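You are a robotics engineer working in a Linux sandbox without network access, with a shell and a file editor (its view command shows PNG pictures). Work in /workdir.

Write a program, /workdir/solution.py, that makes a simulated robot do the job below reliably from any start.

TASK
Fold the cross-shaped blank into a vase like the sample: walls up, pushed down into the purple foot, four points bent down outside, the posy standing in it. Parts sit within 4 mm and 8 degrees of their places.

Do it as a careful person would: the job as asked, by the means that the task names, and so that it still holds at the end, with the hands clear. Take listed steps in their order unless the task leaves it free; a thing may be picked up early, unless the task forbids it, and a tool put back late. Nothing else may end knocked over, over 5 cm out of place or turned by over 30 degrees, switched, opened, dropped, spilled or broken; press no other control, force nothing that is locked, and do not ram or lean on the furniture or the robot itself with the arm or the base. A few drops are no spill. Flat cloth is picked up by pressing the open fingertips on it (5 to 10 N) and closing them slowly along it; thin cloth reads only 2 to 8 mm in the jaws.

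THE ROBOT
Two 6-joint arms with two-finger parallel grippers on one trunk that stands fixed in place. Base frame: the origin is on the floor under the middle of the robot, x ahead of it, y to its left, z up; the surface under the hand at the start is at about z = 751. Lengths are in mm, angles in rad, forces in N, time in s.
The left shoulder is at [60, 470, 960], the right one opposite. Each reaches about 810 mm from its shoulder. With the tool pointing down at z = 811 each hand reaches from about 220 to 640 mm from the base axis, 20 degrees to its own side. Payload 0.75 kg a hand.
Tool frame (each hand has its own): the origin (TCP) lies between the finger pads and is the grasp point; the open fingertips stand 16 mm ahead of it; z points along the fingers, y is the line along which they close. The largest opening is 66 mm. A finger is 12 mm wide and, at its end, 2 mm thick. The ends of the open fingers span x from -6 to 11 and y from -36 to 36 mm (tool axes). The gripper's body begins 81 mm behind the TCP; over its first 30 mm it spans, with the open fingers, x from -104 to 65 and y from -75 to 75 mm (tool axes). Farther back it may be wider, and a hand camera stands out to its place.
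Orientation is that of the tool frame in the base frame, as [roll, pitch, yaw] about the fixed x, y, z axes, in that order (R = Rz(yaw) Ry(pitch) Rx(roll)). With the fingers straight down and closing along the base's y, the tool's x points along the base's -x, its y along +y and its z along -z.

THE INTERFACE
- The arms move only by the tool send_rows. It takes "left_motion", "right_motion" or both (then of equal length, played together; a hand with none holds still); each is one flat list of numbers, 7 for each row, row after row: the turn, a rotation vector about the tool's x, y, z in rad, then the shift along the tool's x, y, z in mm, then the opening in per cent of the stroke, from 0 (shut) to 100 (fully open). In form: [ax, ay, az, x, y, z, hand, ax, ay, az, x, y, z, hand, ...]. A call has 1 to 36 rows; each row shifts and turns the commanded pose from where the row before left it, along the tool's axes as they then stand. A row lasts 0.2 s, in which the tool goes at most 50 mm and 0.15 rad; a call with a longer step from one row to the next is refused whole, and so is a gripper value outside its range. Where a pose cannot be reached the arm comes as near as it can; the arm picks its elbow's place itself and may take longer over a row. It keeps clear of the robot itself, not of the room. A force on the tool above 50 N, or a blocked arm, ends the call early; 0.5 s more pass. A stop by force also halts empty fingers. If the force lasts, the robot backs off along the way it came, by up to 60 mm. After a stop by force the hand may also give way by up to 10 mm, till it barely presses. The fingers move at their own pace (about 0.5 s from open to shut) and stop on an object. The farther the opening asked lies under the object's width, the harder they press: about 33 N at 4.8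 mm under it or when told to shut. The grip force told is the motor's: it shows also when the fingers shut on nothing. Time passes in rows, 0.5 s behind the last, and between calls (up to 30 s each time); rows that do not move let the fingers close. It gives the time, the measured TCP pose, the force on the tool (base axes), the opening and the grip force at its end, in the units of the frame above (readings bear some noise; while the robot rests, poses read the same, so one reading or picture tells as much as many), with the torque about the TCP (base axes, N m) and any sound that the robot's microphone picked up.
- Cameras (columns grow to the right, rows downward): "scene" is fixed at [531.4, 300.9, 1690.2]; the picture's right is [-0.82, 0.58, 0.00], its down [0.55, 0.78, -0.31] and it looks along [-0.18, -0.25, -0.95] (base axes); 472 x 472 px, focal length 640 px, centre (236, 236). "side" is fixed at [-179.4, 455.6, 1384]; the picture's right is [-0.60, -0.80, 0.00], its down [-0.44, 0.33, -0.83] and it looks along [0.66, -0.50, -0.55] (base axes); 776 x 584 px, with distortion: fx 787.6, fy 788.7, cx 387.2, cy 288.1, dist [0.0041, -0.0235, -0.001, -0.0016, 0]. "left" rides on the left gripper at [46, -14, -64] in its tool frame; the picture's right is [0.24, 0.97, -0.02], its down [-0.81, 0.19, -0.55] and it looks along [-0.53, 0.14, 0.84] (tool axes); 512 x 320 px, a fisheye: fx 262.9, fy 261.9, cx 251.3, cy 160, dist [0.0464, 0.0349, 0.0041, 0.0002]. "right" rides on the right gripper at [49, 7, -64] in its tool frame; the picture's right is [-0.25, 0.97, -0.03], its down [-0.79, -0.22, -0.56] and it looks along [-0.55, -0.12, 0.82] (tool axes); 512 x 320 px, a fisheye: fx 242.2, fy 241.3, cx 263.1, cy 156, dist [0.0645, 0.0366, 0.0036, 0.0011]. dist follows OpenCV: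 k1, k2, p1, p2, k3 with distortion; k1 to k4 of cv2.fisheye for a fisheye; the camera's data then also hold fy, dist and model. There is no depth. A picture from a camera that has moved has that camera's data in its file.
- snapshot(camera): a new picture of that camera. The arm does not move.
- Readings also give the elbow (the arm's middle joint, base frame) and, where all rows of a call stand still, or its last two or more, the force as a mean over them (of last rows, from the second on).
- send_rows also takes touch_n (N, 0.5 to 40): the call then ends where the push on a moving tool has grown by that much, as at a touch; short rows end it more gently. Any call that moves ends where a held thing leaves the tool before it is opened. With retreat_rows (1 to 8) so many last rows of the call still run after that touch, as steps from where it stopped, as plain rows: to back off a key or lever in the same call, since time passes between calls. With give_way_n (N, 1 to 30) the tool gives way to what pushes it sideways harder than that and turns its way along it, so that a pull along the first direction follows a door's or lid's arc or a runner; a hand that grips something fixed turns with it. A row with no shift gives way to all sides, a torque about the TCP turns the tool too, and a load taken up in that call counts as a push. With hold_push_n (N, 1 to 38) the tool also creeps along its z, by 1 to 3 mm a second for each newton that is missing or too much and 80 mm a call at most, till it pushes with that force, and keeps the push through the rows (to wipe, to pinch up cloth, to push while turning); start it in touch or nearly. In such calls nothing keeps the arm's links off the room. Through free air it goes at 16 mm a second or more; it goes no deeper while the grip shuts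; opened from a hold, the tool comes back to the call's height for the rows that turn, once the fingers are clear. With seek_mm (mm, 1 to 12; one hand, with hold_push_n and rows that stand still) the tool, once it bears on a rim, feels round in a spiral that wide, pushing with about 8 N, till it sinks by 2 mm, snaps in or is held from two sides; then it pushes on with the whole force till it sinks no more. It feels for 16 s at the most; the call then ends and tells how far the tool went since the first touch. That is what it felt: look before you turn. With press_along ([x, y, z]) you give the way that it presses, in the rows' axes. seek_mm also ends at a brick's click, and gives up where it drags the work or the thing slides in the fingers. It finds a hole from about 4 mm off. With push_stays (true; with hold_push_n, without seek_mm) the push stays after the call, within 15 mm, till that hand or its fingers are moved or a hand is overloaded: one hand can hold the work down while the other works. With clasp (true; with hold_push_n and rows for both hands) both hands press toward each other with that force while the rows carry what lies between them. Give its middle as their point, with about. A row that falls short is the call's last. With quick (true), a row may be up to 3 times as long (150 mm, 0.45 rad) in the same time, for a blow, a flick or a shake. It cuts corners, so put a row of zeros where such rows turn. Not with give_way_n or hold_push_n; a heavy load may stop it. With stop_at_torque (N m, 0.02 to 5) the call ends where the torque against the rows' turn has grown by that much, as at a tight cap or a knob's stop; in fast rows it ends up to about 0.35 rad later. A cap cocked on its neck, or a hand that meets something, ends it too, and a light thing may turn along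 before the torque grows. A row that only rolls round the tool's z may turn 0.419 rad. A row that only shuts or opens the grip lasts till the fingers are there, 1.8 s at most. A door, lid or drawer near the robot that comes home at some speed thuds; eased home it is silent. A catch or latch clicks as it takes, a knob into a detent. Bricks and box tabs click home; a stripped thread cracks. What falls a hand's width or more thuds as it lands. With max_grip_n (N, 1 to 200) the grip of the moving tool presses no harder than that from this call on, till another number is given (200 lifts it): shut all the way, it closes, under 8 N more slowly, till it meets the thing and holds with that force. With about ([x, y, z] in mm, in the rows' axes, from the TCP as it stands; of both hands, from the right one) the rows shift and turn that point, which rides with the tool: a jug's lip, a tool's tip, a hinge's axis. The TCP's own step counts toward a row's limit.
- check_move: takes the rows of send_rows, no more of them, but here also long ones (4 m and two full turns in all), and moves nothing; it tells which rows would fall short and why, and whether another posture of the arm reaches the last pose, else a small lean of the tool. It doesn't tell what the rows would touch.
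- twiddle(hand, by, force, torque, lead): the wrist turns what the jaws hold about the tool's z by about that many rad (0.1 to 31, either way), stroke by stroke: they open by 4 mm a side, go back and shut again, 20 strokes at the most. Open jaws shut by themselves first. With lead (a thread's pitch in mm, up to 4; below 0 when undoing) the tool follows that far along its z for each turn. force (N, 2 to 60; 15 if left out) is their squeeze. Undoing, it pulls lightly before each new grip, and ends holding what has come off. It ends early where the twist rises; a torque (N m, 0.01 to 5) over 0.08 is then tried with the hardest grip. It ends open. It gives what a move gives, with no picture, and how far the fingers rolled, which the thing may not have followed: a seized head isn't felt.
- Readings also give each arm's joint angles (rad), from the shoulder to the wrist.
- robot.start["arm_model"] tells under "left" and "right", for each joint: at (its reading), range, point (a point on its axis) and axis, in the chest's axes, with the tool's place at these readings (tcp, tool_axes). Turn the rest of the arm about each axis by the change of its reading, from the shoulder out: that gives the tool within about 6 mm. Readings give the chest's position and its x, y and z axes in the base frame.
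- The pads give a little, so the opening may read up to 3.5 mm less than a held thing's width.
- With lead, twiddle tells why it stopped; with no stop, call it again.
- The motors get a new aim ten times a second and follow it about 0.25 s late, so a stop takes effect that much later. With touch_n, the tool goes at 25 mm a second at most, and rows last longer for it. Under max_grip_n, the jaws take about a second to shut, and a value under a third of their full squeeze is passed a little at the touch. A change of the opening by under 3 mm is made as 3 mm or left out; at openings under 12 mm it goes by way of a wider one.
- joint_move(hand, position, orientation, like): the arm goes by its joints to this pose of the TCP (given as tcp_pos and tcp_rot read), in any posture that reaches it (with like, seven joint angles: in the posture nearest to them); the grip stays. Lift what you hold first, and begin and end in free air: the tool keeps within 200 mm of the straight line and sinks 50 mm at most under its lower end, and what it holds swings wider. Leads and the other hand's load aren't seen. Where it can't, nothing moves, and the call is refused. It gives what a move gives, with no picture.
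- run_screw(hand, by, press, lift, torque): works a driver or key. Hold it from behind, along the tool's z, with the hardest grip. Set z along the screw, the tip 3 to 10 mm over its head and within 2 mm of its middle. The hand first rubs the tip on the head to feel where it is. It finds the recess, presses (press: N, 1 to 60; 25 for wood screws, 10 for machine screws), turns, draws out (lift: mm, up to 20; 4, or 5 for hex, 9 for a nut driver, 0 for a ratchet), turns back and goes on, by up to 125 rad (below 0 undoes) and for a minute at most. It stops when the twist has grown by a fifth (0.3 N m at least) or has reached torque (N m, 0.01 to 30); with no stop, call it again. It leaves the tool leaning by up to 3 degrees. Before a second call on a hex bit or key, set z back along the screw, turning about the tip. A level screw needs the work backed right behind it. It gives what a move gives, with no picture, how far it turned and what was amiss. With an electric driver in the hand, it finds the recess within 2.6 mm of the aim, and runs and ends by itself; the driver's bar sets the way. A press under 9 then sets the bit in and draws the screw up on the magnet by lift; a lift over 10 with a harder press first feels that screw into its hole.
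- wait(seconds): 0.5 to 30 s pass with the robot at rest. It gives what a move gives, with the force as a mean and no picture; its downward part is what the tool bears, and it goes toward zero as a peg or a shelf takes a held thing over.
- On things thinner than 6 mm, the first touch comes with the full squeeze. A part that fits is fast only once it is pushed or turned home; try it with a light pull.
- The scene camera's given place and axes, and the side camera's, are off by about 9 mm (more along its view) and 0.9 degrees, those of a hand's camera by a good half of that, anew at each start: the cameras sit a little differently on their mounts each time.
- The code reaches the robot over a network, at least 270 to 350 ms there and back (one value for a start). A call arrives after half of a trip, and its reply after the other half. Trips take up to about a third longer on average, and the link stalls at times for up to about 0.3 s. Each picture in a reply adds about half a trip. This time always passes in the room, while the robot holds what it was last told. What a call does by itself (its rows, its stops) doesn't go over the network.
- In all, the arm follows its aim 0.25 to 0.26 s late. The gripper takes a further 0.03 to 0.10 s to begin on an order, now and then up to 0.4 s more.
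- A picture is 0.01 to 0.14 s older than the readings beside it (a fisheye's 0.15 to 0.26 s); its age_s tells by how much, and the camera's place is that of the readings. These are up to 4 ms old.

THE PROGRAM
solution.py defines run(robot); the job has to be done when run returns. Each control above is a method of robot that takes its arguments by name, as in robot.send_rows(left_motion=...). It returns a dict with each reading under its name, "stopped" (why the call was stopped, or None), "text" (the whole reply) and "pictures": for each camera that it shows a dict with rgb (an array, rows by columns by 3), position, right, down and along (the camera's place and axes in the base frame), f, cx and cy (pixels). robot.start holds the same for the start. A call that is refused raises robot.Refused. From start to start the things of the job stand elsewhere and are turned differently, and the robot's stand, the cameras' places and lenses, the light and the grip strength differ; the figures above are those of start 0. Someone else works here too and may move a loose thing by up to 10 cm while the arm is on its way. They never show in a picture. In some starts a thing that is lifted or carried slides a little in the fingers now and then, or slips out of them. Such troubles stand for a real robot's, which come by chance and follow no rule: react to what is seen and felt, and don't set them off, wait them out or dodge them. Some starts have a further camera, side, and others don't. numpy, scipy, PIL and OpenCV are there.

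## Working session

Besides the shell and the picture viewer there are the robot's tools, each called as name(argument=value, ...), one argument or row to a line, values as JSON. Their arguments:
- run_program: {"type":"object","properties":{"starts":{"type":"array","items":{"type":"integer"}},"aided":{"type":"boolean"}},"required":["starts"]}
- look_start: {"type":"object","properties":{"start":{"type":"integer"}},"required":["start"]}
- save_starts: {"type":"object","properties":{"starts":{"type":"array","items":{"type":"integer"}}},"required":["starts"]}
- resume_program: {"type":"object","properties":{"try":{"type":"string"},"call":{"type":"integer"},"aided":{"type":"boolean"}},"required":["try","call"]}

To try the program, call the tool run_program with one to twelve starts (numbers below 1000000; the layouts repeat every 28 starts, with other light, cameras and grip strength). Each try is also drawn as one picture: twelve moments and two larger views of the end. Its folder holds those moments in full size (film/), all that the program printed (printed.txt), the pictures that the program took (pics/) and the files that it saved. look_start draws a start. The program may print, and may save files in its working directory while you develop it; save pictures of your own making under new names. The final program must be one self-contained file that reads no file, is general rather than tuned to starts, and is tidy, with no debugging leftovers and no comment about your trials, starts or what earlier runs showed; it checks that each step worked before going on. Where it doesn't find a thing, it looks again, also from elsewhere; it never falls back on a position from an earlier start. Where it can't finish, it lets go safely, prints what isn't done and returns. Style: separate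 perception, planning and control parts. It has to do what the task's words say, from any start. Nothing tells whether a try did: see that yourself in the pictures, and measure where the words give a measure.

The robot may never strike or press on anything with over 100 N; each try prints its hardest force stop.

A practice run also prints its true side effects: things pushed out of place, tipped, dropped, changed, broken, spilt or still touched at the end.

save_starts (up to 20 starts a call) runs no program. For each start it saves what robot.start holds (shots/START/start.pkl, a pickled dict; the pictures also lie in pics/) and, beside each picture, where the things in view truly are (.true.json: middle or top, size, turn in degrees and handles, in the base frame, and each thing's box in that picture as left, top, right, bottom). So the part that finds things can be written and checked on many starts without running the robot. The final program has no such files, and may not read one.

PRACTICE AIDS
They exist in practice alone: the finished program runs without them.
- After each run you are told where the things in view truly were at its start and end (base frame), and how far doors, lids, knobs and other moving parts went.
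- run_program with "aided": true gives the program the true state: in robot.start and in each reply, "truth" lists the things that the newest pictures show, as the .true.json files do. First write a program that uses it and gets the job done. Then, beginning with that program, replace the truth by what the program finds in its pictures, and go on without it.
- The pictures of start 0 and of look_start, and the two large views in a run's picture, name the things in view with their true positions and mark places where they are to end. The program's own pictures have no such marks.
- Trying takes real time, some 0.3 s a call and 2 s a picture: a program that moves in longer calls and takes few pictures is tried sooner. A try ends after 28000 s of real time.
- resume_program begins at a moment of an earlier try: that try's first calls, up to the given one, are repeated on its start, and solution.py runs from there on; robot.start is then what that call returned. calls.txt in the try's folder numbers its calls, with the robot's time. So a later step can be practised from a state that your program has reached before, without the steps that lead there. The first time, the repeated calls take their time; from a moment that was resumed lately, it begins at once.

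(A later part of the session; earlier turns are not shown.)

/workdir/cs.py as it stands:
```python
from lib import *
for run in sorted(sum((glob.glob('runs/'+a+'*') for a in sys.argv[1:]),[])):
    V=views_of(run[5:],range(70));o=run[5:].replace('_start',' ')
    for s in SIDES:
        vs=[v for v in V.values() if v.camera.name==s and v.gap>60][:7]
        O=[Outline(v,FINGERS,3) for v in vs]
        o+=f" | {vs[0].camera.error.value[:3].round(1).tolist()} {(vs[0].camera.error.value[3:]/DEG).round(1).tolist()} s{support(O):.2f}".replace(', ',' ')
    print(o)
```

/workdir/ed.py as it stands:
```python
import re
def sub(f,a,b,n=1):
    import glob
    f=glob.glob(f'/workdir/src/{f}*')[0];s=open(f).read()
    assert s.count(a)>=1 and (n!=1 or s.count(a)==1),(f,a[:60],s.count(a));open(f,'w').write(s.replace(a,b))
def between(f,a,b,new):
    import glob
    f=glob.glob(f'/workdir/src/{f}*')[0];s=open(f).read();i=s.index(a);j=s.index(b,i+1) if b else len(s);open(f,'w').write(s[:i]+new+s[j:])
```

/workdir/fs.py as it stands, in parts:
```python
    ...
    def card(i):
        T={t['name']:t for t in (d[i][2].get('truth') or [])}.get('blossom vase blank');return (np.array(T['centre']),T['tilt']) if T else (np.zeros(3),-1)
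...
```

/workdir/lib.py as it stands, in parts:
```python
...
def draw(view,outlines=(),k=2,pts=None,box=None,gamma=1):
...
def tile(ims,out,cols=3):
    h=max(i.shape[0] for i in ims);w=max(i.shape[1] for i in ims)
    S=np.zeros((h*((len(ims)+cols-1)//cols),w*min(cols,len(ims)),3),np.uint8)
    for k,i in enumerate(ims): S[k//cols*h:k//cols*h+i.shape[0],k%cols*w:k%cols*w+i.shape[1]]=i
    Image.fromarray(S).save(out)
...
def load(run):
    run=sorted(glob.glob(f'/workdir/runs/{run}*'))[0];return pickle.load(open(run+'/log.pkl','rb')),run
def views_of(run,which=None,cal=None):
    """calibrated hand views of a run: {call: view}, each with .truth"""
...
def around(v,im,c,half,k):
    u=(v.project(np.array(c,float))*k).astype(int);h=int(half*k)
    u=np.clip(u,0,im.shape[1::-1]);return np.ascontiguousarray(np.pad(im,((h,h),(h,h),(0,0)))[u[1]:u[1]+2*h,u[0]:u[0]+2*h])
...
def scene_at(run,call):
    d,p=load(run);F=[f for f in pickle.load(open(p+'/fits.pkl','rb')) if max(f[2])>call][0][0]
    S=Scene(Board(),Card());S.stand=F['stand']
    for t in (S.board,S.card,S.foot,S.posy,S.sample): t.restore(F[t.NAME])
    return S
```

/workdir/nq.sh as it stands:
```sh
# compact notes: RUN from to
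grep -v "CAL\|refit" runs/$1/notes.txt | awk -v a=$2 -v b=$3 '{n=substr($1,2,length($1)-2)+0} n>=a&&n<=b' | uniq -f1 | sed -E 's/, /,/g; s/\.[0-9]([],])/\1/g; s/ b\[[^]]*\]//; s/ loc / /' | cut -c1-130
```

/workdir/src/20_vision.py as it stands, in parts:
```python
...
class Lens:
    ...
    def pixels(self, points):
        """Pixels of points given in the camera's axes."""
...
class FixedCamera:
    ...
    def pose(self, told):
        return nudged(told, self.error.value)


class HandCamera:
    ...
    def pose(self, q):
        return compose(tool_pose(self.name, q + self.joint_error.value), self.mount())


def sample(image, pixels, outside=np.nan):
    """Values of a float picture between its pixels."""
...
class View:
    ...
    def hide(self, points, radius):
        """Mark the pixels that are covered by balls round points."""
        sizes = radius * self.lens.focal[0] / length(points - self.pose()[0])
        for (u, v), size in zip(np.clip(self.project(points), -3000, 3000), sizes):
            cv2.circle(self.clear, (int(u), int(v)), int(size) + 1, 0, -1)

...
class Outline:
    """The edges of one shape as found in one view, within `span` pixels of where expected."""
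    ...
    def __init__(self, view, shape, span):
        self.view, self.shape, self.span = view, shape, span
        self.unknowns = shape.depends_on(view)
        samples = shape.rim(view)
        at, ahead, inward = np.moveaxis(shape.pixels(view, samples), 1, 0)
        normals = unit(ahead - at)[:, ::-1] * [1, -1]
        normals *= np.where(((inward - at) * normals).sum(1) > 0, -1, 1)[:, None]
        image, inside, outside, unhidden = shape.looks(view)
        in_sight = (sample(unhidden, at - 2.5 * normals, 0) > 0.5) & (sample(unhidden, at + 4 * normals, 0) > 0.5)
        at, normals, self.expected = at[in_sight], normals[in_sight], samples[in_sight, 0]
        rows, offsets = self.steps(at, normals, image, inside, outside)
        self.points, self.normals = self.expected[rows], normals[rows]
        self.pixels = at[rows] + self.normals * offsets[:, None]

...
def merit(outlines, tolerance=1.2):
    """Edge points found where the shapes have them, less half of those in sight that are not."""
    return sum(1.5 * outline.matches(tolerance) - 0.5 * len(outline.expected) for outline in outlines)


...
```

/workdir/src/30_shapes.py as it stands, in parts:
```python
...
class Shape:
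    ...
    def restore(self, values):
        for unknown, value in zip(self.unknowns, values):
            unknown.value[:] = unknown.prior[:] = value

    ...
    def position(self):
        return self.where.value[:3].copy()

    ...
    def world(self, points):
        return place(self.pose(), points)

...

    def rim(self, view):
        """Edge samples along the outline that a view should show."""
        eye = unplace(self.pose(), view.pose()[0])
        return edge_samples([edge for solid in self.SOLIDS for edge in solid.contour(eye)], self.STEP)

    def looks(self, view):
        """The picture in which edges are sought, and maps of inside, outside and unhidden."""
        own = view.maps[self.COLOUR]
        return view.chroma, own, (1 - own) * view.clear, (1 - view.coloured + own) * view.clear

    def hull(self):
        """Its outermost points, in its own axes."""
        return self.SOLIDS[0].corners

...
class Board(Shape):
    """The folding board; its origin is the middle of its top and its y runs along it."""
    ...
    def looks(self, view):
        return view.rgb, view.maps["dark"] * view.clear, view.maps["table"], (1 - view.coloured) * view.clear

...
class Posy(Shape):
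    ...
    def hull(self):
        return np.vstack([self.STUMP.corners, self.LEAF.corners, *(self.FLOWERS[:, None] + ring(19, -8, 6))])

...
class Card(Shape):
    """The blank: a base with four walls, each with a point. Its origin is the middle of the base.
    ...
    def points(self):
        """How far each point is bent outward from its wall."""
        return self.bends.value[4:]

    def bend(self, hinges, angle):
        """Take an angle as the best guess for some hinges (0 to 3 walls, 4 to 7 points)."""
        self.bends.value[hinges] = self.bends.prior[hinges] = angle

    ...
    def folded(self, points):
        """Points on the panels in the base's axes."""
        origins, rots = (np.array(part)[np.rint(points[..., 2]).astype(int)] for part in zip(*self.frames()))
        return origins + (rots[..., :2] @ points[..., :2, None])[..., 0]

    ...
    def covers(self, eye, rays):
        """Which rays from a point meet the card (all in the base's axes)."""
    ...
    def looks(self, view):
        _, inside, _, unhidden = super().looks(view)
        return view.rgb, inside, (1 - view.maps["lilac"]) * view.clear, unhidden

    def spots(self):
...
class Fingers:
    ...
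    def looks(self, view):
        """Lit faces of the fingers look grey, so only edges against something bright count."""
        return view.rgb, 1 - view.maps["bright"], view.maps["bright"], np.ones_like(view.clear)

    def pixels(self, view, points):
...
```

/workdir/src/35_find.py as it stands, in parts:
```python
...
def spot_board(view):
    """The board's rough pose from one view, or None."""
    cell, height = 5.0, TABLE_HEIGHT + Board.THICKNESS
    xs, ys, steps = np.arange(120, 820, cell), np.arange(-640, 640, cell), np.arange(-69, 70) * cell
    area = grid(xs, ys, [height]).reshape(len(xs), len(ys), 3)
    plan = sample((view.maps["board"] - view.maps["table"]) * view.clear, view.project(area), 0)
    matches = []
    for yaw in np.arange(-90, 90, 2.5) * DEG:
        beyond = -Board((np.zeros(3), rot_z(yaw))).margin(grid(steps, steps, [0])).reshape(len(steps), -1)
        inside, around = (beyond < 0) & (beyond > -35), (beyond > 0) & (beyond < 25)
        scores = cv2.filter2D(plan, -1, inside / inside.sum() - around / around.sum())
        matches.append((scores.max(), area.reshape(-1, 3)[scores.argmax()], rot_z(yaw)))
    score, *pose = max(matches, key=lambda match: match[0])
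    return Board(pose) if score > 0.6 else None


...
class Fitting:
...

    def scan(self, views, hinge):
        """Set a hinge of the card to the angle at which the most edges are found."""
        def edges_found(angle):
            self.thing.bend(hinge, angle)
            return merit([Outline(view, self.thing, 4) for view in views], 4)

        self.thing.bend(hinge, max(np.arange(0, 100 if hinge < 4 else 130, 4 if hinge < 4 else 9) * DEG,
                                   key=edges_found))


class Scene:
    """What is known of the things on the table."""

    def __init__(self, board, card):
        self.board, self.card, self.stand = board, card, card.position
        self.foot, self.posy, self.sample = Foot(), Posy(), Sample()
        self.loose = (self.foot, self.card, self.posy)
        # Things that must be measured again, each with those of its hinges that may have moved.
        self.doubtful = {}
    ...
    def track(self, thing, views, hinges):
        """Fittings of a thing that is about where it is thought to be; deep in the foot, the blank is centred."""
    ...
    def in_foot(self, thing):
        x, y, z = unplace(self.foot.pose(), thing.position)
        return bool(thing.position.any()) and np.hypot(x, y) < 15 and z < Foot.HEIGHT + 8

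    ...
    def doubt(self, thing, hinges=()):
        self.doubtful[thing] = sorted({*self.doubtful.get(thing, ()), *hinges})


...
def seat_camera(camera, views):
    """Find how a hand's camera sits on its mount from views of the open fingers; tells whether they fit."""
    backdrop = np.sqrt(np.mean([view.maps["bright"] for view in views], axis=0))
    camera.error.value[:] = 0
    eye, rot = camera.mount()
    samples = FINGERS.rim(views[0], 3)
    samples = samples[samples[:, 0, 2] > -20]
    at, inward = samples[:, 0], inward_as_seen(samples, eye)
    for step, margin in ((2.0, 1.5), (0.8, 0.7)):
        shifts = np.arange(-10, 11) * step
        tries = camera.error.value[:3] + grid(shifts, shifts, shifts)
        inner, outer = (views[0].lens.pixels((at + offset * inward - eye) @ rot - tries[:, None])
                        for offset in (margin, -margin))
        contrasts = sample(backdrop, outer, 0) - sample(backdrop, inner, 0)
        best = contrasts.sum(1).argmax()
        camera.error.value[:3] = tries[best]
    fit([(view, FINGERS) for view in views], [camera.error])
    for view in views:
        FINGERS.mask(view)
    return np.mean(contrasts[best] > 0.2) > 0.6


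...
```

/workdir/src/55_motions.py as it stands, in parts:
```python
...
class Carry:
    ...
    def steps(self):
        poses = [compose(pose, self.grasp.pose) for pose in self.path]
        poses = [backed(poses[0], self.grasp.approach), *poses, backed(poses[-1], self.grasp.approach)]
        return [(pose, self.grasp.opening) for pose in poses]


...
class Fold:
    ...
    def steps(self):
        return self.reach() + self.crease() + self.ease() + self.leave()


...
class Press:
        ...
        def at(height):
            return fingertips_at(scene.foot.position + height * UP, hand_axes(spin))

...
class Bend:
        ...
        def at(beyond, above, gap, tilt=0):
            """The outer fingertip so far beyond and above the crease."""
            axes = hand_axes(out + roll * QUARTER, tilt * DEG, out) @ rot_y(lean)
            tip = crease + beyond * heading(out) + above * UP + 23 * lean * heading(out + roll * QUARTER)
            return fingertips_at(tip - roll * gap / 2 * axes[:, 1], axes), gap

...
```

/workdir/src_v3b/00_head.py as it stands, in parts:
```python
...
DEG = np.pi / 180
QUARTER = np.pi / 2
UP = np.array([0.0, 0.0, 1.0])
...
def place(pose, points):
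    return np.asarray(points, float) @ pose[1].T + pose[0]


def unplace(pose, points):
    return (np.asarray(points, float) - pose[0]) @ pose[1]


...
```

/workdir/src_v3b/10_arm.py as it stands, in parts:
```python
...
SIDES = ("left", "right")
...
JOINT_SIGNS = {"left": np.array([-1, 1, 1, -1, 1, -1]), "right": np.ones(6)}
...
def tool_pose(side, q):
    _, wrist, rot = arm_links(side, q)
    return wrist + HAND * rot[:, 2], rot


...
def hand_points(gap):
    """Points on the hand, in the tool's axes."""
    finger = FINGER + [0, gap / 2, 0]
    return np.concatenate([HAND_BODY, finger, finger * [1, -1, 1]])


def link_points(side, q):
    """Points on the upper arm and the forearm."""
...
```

```bash
cd /workdir && grep -c . runs/042_start280023/notes.txt; grep -h "rides" runs/042*/notes.txt | sort -k3 | uniq -f1 -c; bash nq.sh 042_start280023 235 640 | grep -v "foot \[" | cut -c1-115
```

```text
135
     13 [191] rides False
[242] #17 0.89 blank [382,53,778] y110 t1.2 ERR [0,2,-2] y1 T1 B[52,57,58,58,0,0,0,0]
[250] AT left Press [-53,38,62,0,81,108]
[269] sunk [-0,-0,0]
[272] shut 0.0 25.5
[276] rides False
[284] #19 0.70 blank [379,50,754] y110 t4.4 ERR [0,2,-1] y1 T4 B[83,90,94,88,28,4,20,21]
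[289] AT left Press [-53,38,65,0,76,107]
[304] sunk [1,-1,3]
[307] shut 0.0 25.9
[311] rides False
[319] #21 0.84 blank [377,47,752] y109 t2.1 ERR [0,2,-1] y0 T1 B[86,89,91,88,28,4,20,21]
[326] AT left Bend [-53,40,61,0,79,17]
[332] shut 1.8 32.7
[341] #23 0.88 blank [377,45,751] y109 t0.5 ERR [0,2,-1] y0 T0 B[87,90,90,88,28,18,20,108]
[345] AT left Bend [-53,40,61,0,78,17]
[353] shut 1.8 33.7
[362] #25 0.80 blank [380,46,752] y110 t0.3 ERR [1,2,-0] y1 T0 B[89,89,88,88,28,108,20,107]
[366] AT left Bend [-53,40,61,0,79,17]
[372] shut 1.8 32.6
[381] #27 0.87 blank [383,45,751] y111 t0.5 ERR [0,1,-1] y2 T0 B[89,87,88,90,28,108,20,107]
[386] AT left Bend [-53,41,60,0,79,17]
[390] shut 1.8 33.6
[399] #29 0.83 blank [387,46,752] y111 t0.3 ERR [1,2,-1] y1 T1 B[89,88,88,89,28,108,20,107]
[403] AT left Bend [-52,42,58,0,80,17]
[410] shut 1.8 33.2
[419] #31 0.83 blank [389,45,751] y110 t0.1 ERR [0,2,-1] y0 T0 B[88,89,89,88,28,108,20,107]
[424] AT left Bend [-52,42,58,0,80,17]
[431] shut 1.8 33.1
[440] #33 0.85 blank [391,45,751] y110 t0.6 ERR [0,2,-1] y0 T0 B[88,89,89,88,28,108,20,107]
[444] AT left Bend [-52,43,56,0,81,17]
[451] shut 2.4 7.7
[460] #35 0.84 blank [394,45,751] y110 t0.2 ERR [0,2,-1] y0 T0 B[88,89,89,88,28,108,20,107]
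[466] AT left Bend [-52,43,56,0,81,18]
[471] shut 1.8 33.2
[480] #37 0.80 blank [397,45,752] y110 t0.2 ERR [0,2,-1] y0 T0 B[88,89,89,88,28,108,20,107]
[484] AT left Bend [-52,44,55,0,81,18]
[489] shut 1.8 33.0
[498] #39 0.85 blank [398,46,752] y110 t0.5 ERR [0,2,-1] y1 T0 B[88,89,89,88,28,108,20,107]
[502] AT left Bend [-52,43,55,0,81,18]
[508] shut 1.8 32.9
[517] #41 0.87 blank [400,45,752] y110 t1.0 ERR [0,3,-1] y1 T1 B[87,88,90,89,28,108,20,107]
[524] AT left Carry [-65,27,85,4,23,-5]
[529] shut 3.8 20.6
[533] #42 0.95 posy [401,42,874] y-62 t5.0 ERR [-1,6,-1] y7 T1
[548] #44 0.78 blank [400,42,751] y110 t0.3 ERR [0,2,-1] y1 T0 B[87,88,90,89,28,108,20,107]
[548] #45 0.67 posy [402,45,752] y-78 t0.3 ERR [2,3,-1] y-0 T0
[554] AT right Carry [60,38,67,-15,59,46]
[564] shut 0.0 30.8
[584] #48 0.74 blank [300,-90,752] y100 t1.0 ERR [0,1,-0] y0 T0 B[88,87,90,90,27,108,14,107]
[584] #49 0.79 posy [299,-92,752] y-107 t0.2 ERR [3,0,-1] y5 T0
[592] AT right Carry [55,20,97,1,63,-136]
[593] SETBACK the right arm stopped (stopped in row 12 (right hand): the force on the tool passed its limit at 50 N
[597] MOVED posy [299,-92,752] y-107 t0.2 ERR [-0,-17,-80] y9 T12
[597] #50 LOST 0.13 posy [299,-92,752] y-107 t0.2 ERR [-0,-17,-80] y9 T12
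[609] #52 0.93 blank [307,-114,752] y101 t0.3 ERR [2,0,-1] y1 T1 B[90,87,88,90,27,108,20,107]
[609] #53 LOST 0.09 posy [305,-116,752] y-107 t0.3 ERR [48,-13,-120] y172 T11
[629] #54 LOST 0.00 posy [305,-116,752] y-107 t0.3 ERR [-50,-81,-244] y-65 T19
[629] SETBACK the posy was not found
[631] MOVED posy [305,-116,752] y-107 t0.3 ERR [-50,-81,-244] y-65 T19
[631] #55 LOST 0.08 posy [305,-116,752] y-107 t0.3 ERR [-50,-81,-244] y-65 T19
```

```bash
cd /workdir && grep "loc.*blank" runs/042_start280023/notes.txt | sed -n '11,20p' | sed -E 's/ERR.*B/B/' ; python cs.py 042_start280023; cat > t15.py <<'E'
from lib import *
run='042_start280023';d,p=load(run);F=pickle.load(open(p+'/fits.pkl','rb'));ims=[]
for n in (25,27):
    f=F[n];V=list(views_of(run,f[2]).values());S=scene_at(run,max(f[2])+1);print(S.card.bends.value/DEG, f[0]['blank'][1]/DEG)
    ims+=[around(v,draw(v,[Outline(v,S.card,3)],k=k),S.card.position+50*UP,200/k,k) for v,k in zip(V,(2.8,2.8,3.5,2.8))]
tile(ims,'v/a.png',4)
E
python t15.py
```

```text
[284] #19 loc 0.70 blank [379.8, 50.8, 754.2] y110 t4.4 b[81, 89, 91, 86, 22, 5, 10, 15] B[83, 90, 94, 88, 28, 4, 20, 21]
[319] #21 loc 0.84 blank [377.1, 47.2, 752.7] y109 t2.1 b[85, 88, 89, 87, 27, 5, 12, 20] B[86, 89, 91, 88, 28, 4, 20, 21]
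[341] #23 loc 0.88 blank [377.9, 45.8, 751.8] y109 t0.5 b[87, 89, 90, 87, 27, 15, 21, 105] B[87, 90, 90, 88, 28, 18, 20, 108]
[362] #25 loc 0.80 blank [380.3, 46.4, 752.2] y110 t0.3 b[88, 88, 88, 87, 25, 57, 23, 104] B[89, 89, 88, 88, 28, 108, 20, 107]
[381] #27 loc 0.87 blank [383.6, 45.6, 751.9] y111 t0.5 b[87, 87, 88, 89, 20, 56, 23, 102] B[89, 87, 88, 90, 28, 108, 20, 107]
[399] #29 loc 0.83 blank [387.3, 46.0, 752.7] y111 t0.3 b[88, 88, 88, 88, 23, 66, 22, 102] B[89, 88, 88, 89, 28, 108, 20, 107]
[419] #31 loc 0.83 blank [389.8, 45.7, 751.9] y110 t0.1 b[88, 88, 89, 88, 26, 47, 21, 102] B[88, 89, 89, 88, 28, 108, 20, 107]
[440] #33 loc 0.85 blank [391.5, 45.3, 751.9] y110 t0.6 b[87, 88, 89, 88, 27, 78, 21, 104] B[88, 89, 89, 88, 28, 108, 20, 107]
[460] #35 loc 0.84 blank [394.3, 45.6, 751.8] y110 t0.2 b[87, 88, 89, 88, 27, 51, 21, 103] B[88, 89, 89, 88, 28, 108, 20, 107]
[480] #37 loc 0.80 blank [397.2, 45.9, 752.0] y110 t0.2 b[88, 88, 89, 88, 27, 48, 20, 103] B[88, 89, 89, 88, 28, 108, 20, 107]
042 280023 | [-5.0 3.4 12.8] [-0.4 -0.1 0.1] s0.49 | [-2.0 -1.8 2.3] [-0.0 -0.1 -0.4] s0.44
[ 88.04  88.3   88.14  87.31  25.   107.    22.65 104.21] [ 86.5   88.88  89.51  86.55  27.16 107.    21.02 105.19]
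[ 87.32  87.29  87.94  89.11  20.47 107.    22.88 102.39] [ 88.04  88.3   88.14  87.31  25.   107.    22.65 104.21]
```

View /workdir/v/a.png

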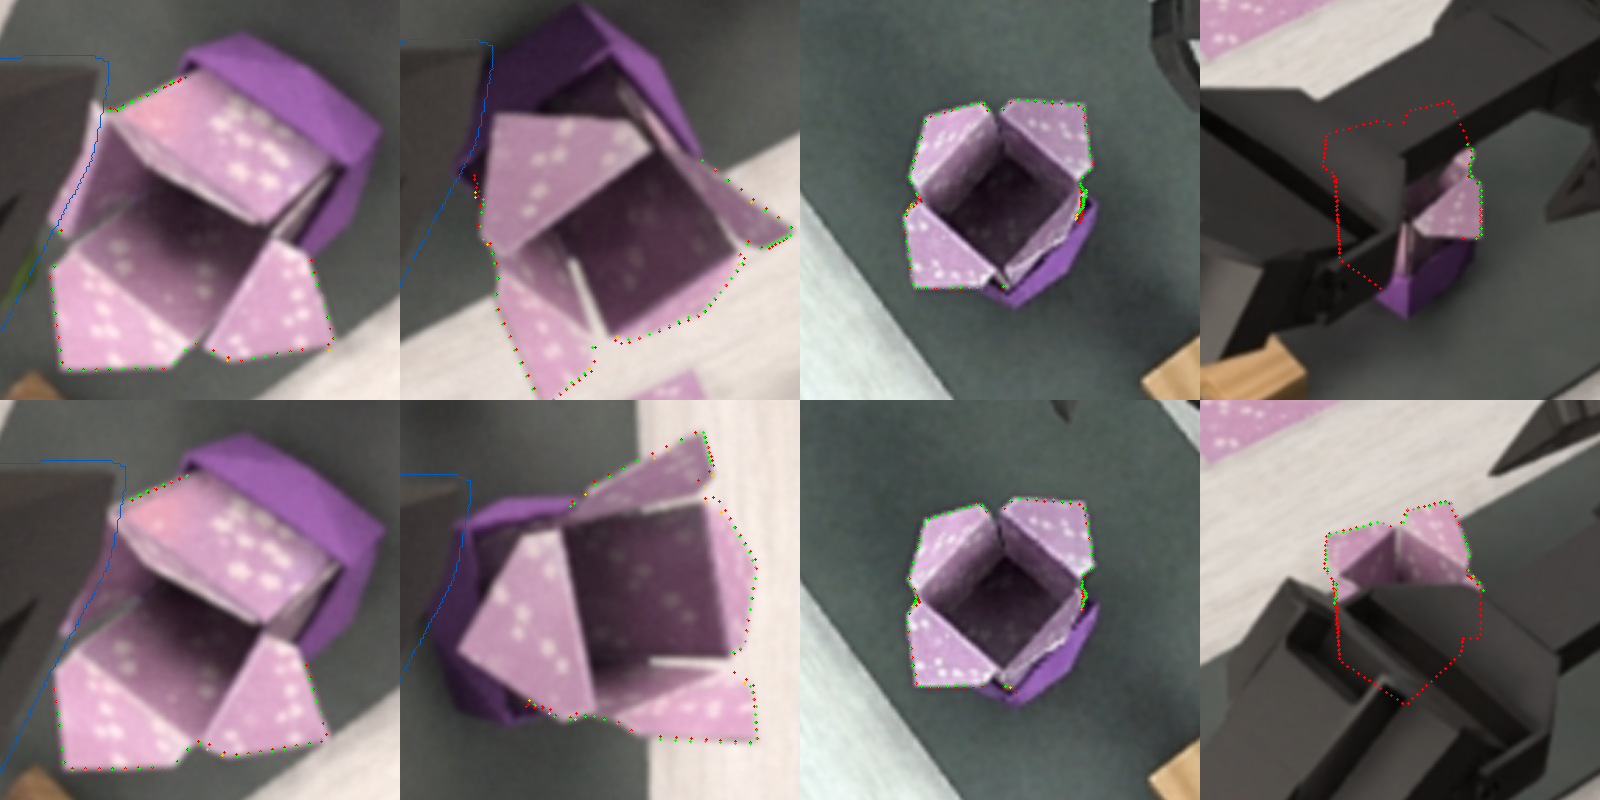

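```bash
cd /workdir && python tr.py 042_start280023 "range(586,600)" pfFq; cat > t16.py <<'E'
from lib import *
run='042_start280023';d,p=load(run);F=pickle.load(open(p+'/fits.pkl','rb'));ims=[]
for n in (25,27,29,31,33,35):
    f=F[n];V=list(views_of(run,f[2]).values())[:3];S=scene_at(run,max(f[2])+1);M=[]
    for a in np.arange(0,130,9):
        S.card.bend(5,a*DEG);M.append(merit([Outline(v,S.card,4) for v in V],4))
    print(n,(np.array(M)-M[12]).round().astype(int))
V=views_of(run,range(588,598))
tile([around(v,draw(v,k=2),[300,-92,850],110,2) for v in V.values()],'v/a.png',5)
E
python t16.py
```

```text
586 sr36 tip[312 -118 972] g44 q[52 16 83 6 84 -100]F[7 9 1] f[299 -92 767] y10 t0 p[292 -92 840] y-112 t0
587 sr11 tip[301 -124 865] g44 q[54 20 98 3 64 -137]F[2 0 3] f[299 -92 767] y10 t0 p[290 -85 841] y-112 t5
588 sr2 tip[303 -121 870] g44 q[54 19 98 3 64 -137]F[1 -1 -5] f[299 -92 767] y10 t0 p[291 -84 841] y-112 t5
589 sr2 tip[305 -118 873] g44 q[54 19 97 3 65 -137]F[-1 -1 -4] f[299 -92 767] y10 t0 p[291 -83 841] y-112 t6
590 right f[299 -92 767] y10 t0 p[291 -83 841] y-112 t6
591 scene f[299 -92 767] y10 t0 p[291 -83 841] y-112 t6
592 side f[299 -92 767] y10 t0 p[291 -83 841] y-112 t6
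593 sr13 tip[318 -106 844] g44 stopped in row 12 (right hand): the force on the tool passedq[54 22 100 3 55 -137]F[1 0 2] f[299 -86 767] y7 t0 p[300 -71 842] y-114 t11
594 sr3 tip[318 -107 844] g58 q[54 22 100 2 55 -137]F[-1 -3 0] f[298 -79 767] y8 t0 p[299 -65 842] y-114 t11
595 sr11 tip[315 -117 922] g58 q[54 14 95 2 68 -136]F[1 1 -5] f[297 -85 767] y7 t0 p[296 -74 919] y-115 t12
596 scene f[297 -85 767] y7 t0 p[296 -74 919] y-116 t12
597 side f[297 -85 767] y7 t0 p[296 -74 919] y-116 t12
598 sl4 tip[282 467 1059] g66 q[0 -26 112 0 92 2]F[3 0 -2] f[297 -85 767] y7 t0 p[296 -74 919] y-117 t12
599 sr36 tip[297 -451 1046] g58 q[3 -22 112 2 92 -12]F[6 1 2] f[305 -115 767] y10 t0 p[311 -493 1039] y67 t16
25 [-25 -20  -8  -5   0   3   2   2   4   3   2   1   0   0  -1]
27 [-23 -17 -10  -7  -2   2   0  -1   2   1  -2  -1   0   0  -2]
29 [-26 -17  -7  -4   0   4   2   1   3   2   2   1   0   0   0]
31 [-18 -14  -2   0   6   8   5   5   6   6   4   2   0   2   2]
33 [-19 -13  -4   0   3   6   4   5   4   4   2   0   0   0   1]
35 [-22 -14  -6  -2   3   5   5   2   6   4   4   2   0   0   1]
```

View /workdir/v/a.png

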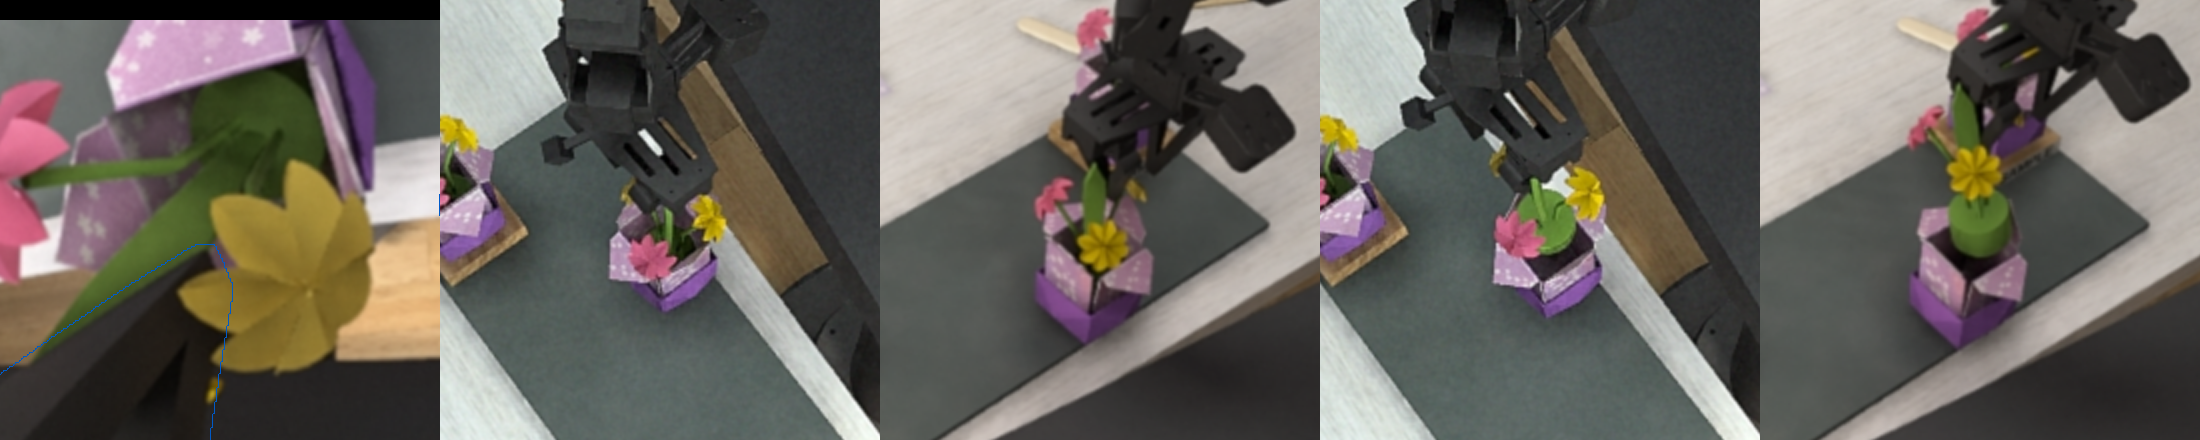

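```bash
cd /workdir && rm -rf src_v4; cp -r src src_v4; cat >> lib.py <<'E'
def fits_of(run,pick):
    """yield (n, scene, thing, views, truth) for the logged locate calls that pick(fit) selects"""
    d,p=load(run);F=[(n,f) for n,f in enumerate(pickle.load(open(p+'/fits.pkl','rb'))) if pick(f)]
    C=eval(re.findall(r'CAL (.*)',open(p+'/notes.txt').read())[-1]);R=[{k:v for k,v in x[2].items() if k!='pictures'} for x in d];del d
    V=views_of(run,{c for _,f in F for c in f[2]})
    for n,f in F:
        S=Scene(Board(),Card());S.stand=f[0]['stand']
        for t in (S.board,S.card,S.foot,S.posy,S.sample): t.restore(f[0][t.NAME])
        for c in f[2]:
            if V[c].gap is None:
                r=[x for x in R[:c] if 'left_joint angles' in x][-1]
                for s in SIDES:
                    q=np.delete(r[s+'_joint angles'],2)*JOINT_SIGNS[s]+C[s][0]
                    V[c].hide(place(tool_pose(s,q),hand_points(r[s+'_finger_gap'])),13);V[c].hide(link_points(s,q),27)
        yield n,S,{t.NAME:t for t in (S.card,S.foot,S.posy,S.sample)}[f[1]],[V[c] for c in f[2]],V[max(f[2])].truth
def true_bends(card,T):
    k=round((card.yaw-T['blossom vase blank']['yaw']*DEG)/QUARTER);W=np.roll(['right','back','left','front'],-k)
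    return np.array([s*T.get(f'blossom vase blank {w} {p}',{'now':999})['now'] for p,s in (('wall',1),('point',-1)) for w in W])
E
cat > t17.py <<'E'
from lib import *
E=[];Z=[];SU=[]
for run in sorted(sum((glob.glob('runs/'+a+'*') for a in sys.argv[1:]),[])):
    for n,S,th,V,T in fits_of(run[5:],lambda f:f[1]=='blank' and len(f[2])<=4 and f[0]['blank'][1][:4].min()>75*DEG and not f[4]):
        if S.in_foot(S.posy): continue
        th.bend(range(4,8),200*DEG*0+65*DEG);S.doubt(th,range(4,8));V=V[:3]
        f=S.track(th,V,range(4,8))[0];th.restore(f.values)
        e=(th.bends.value/DEG-true_bends(th,T))[4:];E+=list(e);Z.append(th.position[2]-T['blossom vase blank']['centre'][2]);SU.append(f.support)
        if np.abs(e).max()>12 and true_bends(th,T)[4+np.abs(e).argmax()]>90 or np.abs(e).max()>25: print(run[5:],n,(th.points/DEG).round(),true_bends(th,T)[4:].round(),flush=True)
E=np.abs(E);print(len(E),'>12:',(E>12).sum(),'>25:',(E>25).sum(),'med',np.median(E).round(1),'z',np.mean(Z).round(2),np.std(Z).round(2),'support',np.min(SU).round(2),np.median(SU).round(2))
E
python t17.py 042 > /tmp/old.txt 2>&1 &
sleep 5
python - <<'E'
from ed import *
sub('20','''        image, inside, outside, unhidden = shape.looks(view)
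        in_sight = (sample(unhidden, at - 2.5 * normals, 0) > 0.5) & (sample(unhidden, at + 4 * normals, 0) > 0.5)
        at, normals, self.expected = at[in_sight], normals[in_sight], samples[in_sight, 0]
        rows, offsets = self.steps(at, normals, image, inside, outside)
''','''        either_side = np.stack([at - 2.5 * normals, at + 4 * normals])
        in_sight = (shape.unhidden(view, samples[:, 0], either_side) > 0.5).all(0)
        at, normals, self.expected = at[in_sight], normals[in_sight], samples[in_sight, 0]
        rows, offsets = self.steps(at, normals, *shape.looks(view))
''')
between('30','''        """The picture in which edges are sought''','    def hull(','''        """The picture in which edges are sought, and maps of what may be inside and outside of them."""
        own = view.maps[self.COLOUR]
        return view.chroma, own, (1 - own) * view.clear

    def unhidden(self, view, points, pixels):
        """For pixels near some of its points, 1 where nothing shows that could hide them."""
        return sample((1 - view.coloured + view.maps.get(self.COLOUR, 0)) * view.clear, pixels, 0)

''')
sub('30','view.maps["table"], (1 - view.coloured) * view.clear','view.maps["table"]')
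sub('30','''        _, inside, _, unhidden = super().looks(view)
        return view.rgb, inside, (1 - view.maps["lilac"]) * view.clear, unhidden
''','''        return view.rgb, view.maps["card"], (1 - view.maps["lilac"]) * view.clear

    def unhidden(self, view, points, pixels):
        """The foot may hide the base and the walls, but it is always behind the four points."""
        on_point = np.rint(points[:, 2]) // 4 == 1
        return super().unhidden(view, points, pixels) + on_point * sample(view.maps["purple"] * view.clear, pixels, 0)
''')
sub('30','''view.maps["bright"], np.ones_like(view.clear)
''','''view.maps["bright"]

    def unhidden(self, view, points, pixels):
        return sample(np.ones_like(view.clear), pixels, 0)
''')
E
python t17.py 042 > /tmp/new.txt 2>&1; wait; cat /tmp/old.txt; echo; cat /tmp/new.txt
```

```text
042_start154024 25 [101.  21. 103.  -9.] [107.  18. 108. 108.]
042_start195 19 [ 23.  51. 105. 104.] [ 22.  23. 107. 108.]
042_start280001 21 [ 21. 104.  19.  54.] [ 22. 108.  19.  19.]
042_start280009 21 [13. 62.  0. 35.] [14. 25.  3. 22.]
042_start280009 27 [ 23. 102.  82. 103.] [ 17. 108. 108. 107.]
042_start280009 29 [103. 101.  95. 102.] [108. 107. 107. 107.]
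042_start280020 21 [100.  34.  21.  23.] [107. 108.  19.  22.]
042_start280020 25 [103.  62. 105. 105.] [107. 108. 107. 108.]
042_start280021 23 [ -4. 104.  38.  22.] [ 30. 108.  31.  21.]
042_start280023 27 [ 18.  57.  24. 102.] [ 28. 108.  20. 107.]
042_start280023 29 [ 22.  48.  21. 103.] [ 28. 108.  20. 107.]
042_start280023 31 [ 25.  91.  22. 103.] [ 28. 108.  20. 107.]
042_start280023 33 [ 25.  91.  22. 104.] [ 28. 108.  20. 107.]
042_start280023 37 [ 26.  90.  21. 102.] [ 28. 108.  20. 107.]
042_start280023 39 [ 26.  75.  22. 103.] [ 28. 108.  20. 107.]
042_start280023 41 [ 27.  91.  20. 103.] [ 28. 108.  20. 107.]
042_start280027 21 [23. 66. 98. 97.] [ 22. 108. 107. 107.]
268 >12: 22 >25: 12 med 3.9 z -0.56 0.97 support 0.63 0.82

042_start154024 25 [101.  21. 103.  -9.] [107.  18. 108. 108.]
042_start195 19 [ 23.  49. 105. 105.] [ 22.  23. 107. 108.]
042_start280001 21 [ 21. 105.  19.  56.] [ 22. 108.  19.  19.]
042_start280006 17 [56. 30. 19. -4.] [21. 26. 19. -1.]
042_start280009 21 [13. 65.  0. 22.] [14. 25.  3. 22.]
042_start280009 23 [ 15.  51.   1. 103.] [ 14.  25.   3. 108.]
042_start280020 21 [100.  20.  20.  24.] [107. 108.  19.  22.]
042_start280020 25 [103.  62. 105. 105.] [107. 108. 107. 108.]
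042_start280021 23 [ -5. 105.  38.  22.] [ 30. 108.  31.  21.]
042_start280023 27 [ 20.  55.  24. 101.] [ 28. 108.  20. 107.]
042_start280023 29 [ 25.  75.  21. 103.] [ 28. 108.  20. 107.]
042_start280023 31 [ 27.  79.  21. 103.] [ 28. 108.  20. 107.]
042_start280023 33 [ 27.  91.  22. 104.] [ 28. 108.  20. 107.]
042_start280023 37 [ 27.  90.  21. 103.] [ 28. 108.  20. 107.]
042_start280023 39 [ 27.  77.  22. 103.] [ 28. 108.  20. 107.]
042_start280023 41 [ 29.  92.  20. 102.] [ 28. 108.  20. 107.]
042_start280027 21 [23. 64. 99. 99.] [ 22. 108. 107. 107.]
268 >12: 23 >25: 14 med 3.9 z -0.52 0.94 support 0.63 0.83
```

```bash
cd /workdir && cat > t15.py <<'E'
from lib import *
ims=[]
for run,ns in (('042_start280023',(27,)),('042_start154024',(25,)),('042_start280020',(25,)),('042_start280027',(21,))):
  F=pickle.load(open(f'runs/{run}/fits.pkl','rb'))
  for n,S,th,V,T in fits_of(run,lambda f:f[1]=='blank' and f[2]==F[ns[0]][2]):
    th.bend(range(8),true_bends(th,T)*DEG);f=S.track(th,V,())[0];th.restore(f.values)
    h={'042_start154024':7}.get(run,5);pts=th.world(th.folded(th.samples[np.rint(th.samples[:,0,2])==h,0]))
    ims+=[draw(v,[Outline(v,S.card,3)],k=1.2,pts=pts) for v in V[:2]]+[around(V[2],draw(V[2],[Outline(V[2],S.card,3)],k=3,pts=pts),S.card.position+50*UP,60,3)]
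tile(ims,'v/a.png',3)
E
python t15.py
```

```text
(no output)
```

View /workdir/v/a.png

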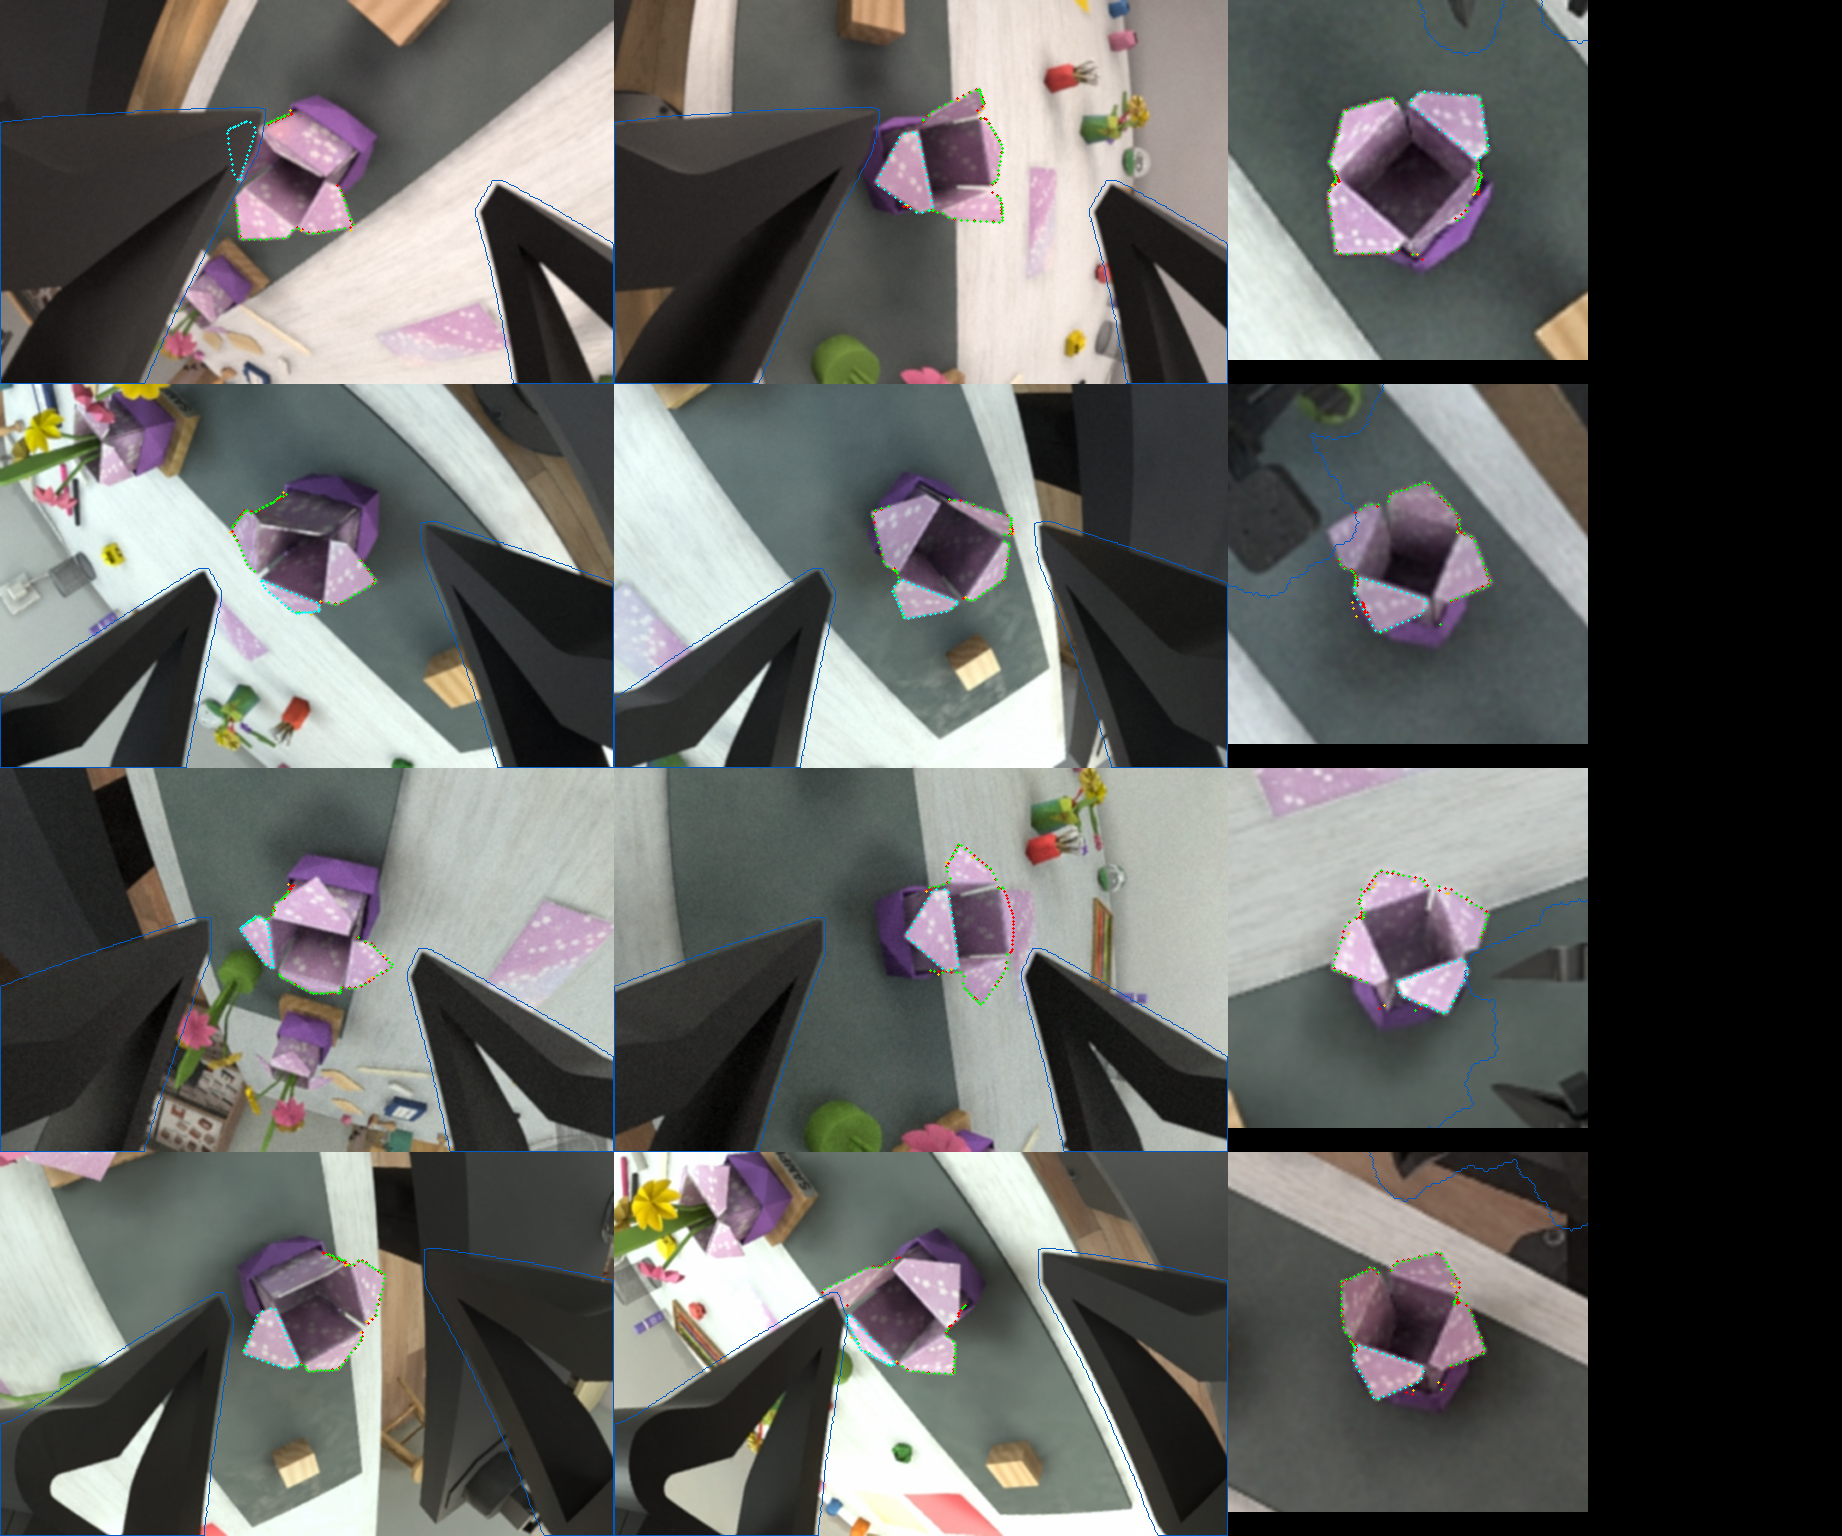

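```bash
cd /workdir && cp src_v4/*.py src/ && python - <<'E'
from ed import *
between('35','    def scan(self','class Scene:','''    def scan(self, views, hinge):
        """Set a hinge of the card to the angle at which it covers the most of its colour and the least else."""
        def cover(angle):
            card.bend(hinge, angle)
            return sum(signs[card.silhouette(view)].sum() for view, signs in zip(views, evidence))

        card, evidence = self.thing, [view.evidence("card") for view in views]
        card.bend(hinge, max(np.arange(0, 100 if hinge < 4 else 130, 4) * DEG, key=cover))


''')
sub('30','''    def rim(self, view):
        eye = unplace(self.pose(), view.pose()[0])
        samples = self.folded''','''    def silhouette(self, view):
        """The pixels that it covers."""
        covered = np.zeros(view.clear.shape, np.uint8)
        corners = np.concatenate(self.corners)
        sixteenths = np.rint(16 * np.clip(self.pixels(view, corners), -3000, 3000)).astype(np.int32)
        for panel in range(len(self.corners)):
            cv2.fillConvexPoly(covered, sixteenths[corners[:, 2] == panel], 1, shift=4)
        return covered > 0

    def rim(self, view):
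        eye = unplace(self.pose(), view.pose()[0])
        samples = self.folded''')
E
cat > t18.py <<'E'
from lib import *
E=[]
for run in sorted(sum((glob.glob('runs/'+a+'*') for a in sys.argv[1:]),[])):
    for n,S,th,V,T in fits_of(run[5:],lambda f:f[1]=='blank' and len(f[2])<=4 and np.isclose(f[0]['blank'][1][:4],60*DEG).any() and not f[4]):
        h=int(np.argmin(np.abs(th.walls-60*DEG)));V=V[:3]
        for g in (60,10):
            th.bend(h,g*DEG);f=max(S.track(th,V,[h]),key=lambda f:f.score);c=Card();c.restore(f.values)
            e=(c.bends.value/DEG-true_bends(c,T))[h];E.append(e)
            if abs(e)>6: print(run[5:],n,g,(c.walls/DEG).round(),true_bends(c,T)[:4].round(),round(f.support,2),flush=True)
E=np.abs(E);print(len(E),'>6:',(E>6).sum(),'med',np.median(E).round(1))
E
python t17.py 042 > /tmp/new.txt 2>&1 & python t18.py 042 > /tmp/w.txt 2>&1; wait; cat /tmp/new.txt /tmp/w.txt
```

```text
042_start195 19 [ 23.  -4. 104. 104.] [ 22.  23. 107. 108.]
042_start280001 19 [23. 11. 20. 76.] [22. 18. 19.  1.]
042_start280009 21 [14. 55.  1. 19.] [14. 25.  3. 22.]
042_start280020 25 [102. 105. 105.  62.] [107. 108. 107. 108.]
042_start280025 23 [ 20. 103. 103.  69.] [ 18. 108. 107. 107.]
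268 >12: 10 >25: 5 med 4.1 z -0.53 0.96 support 0.67 0.84
96 >6: 0 med 0.3
```

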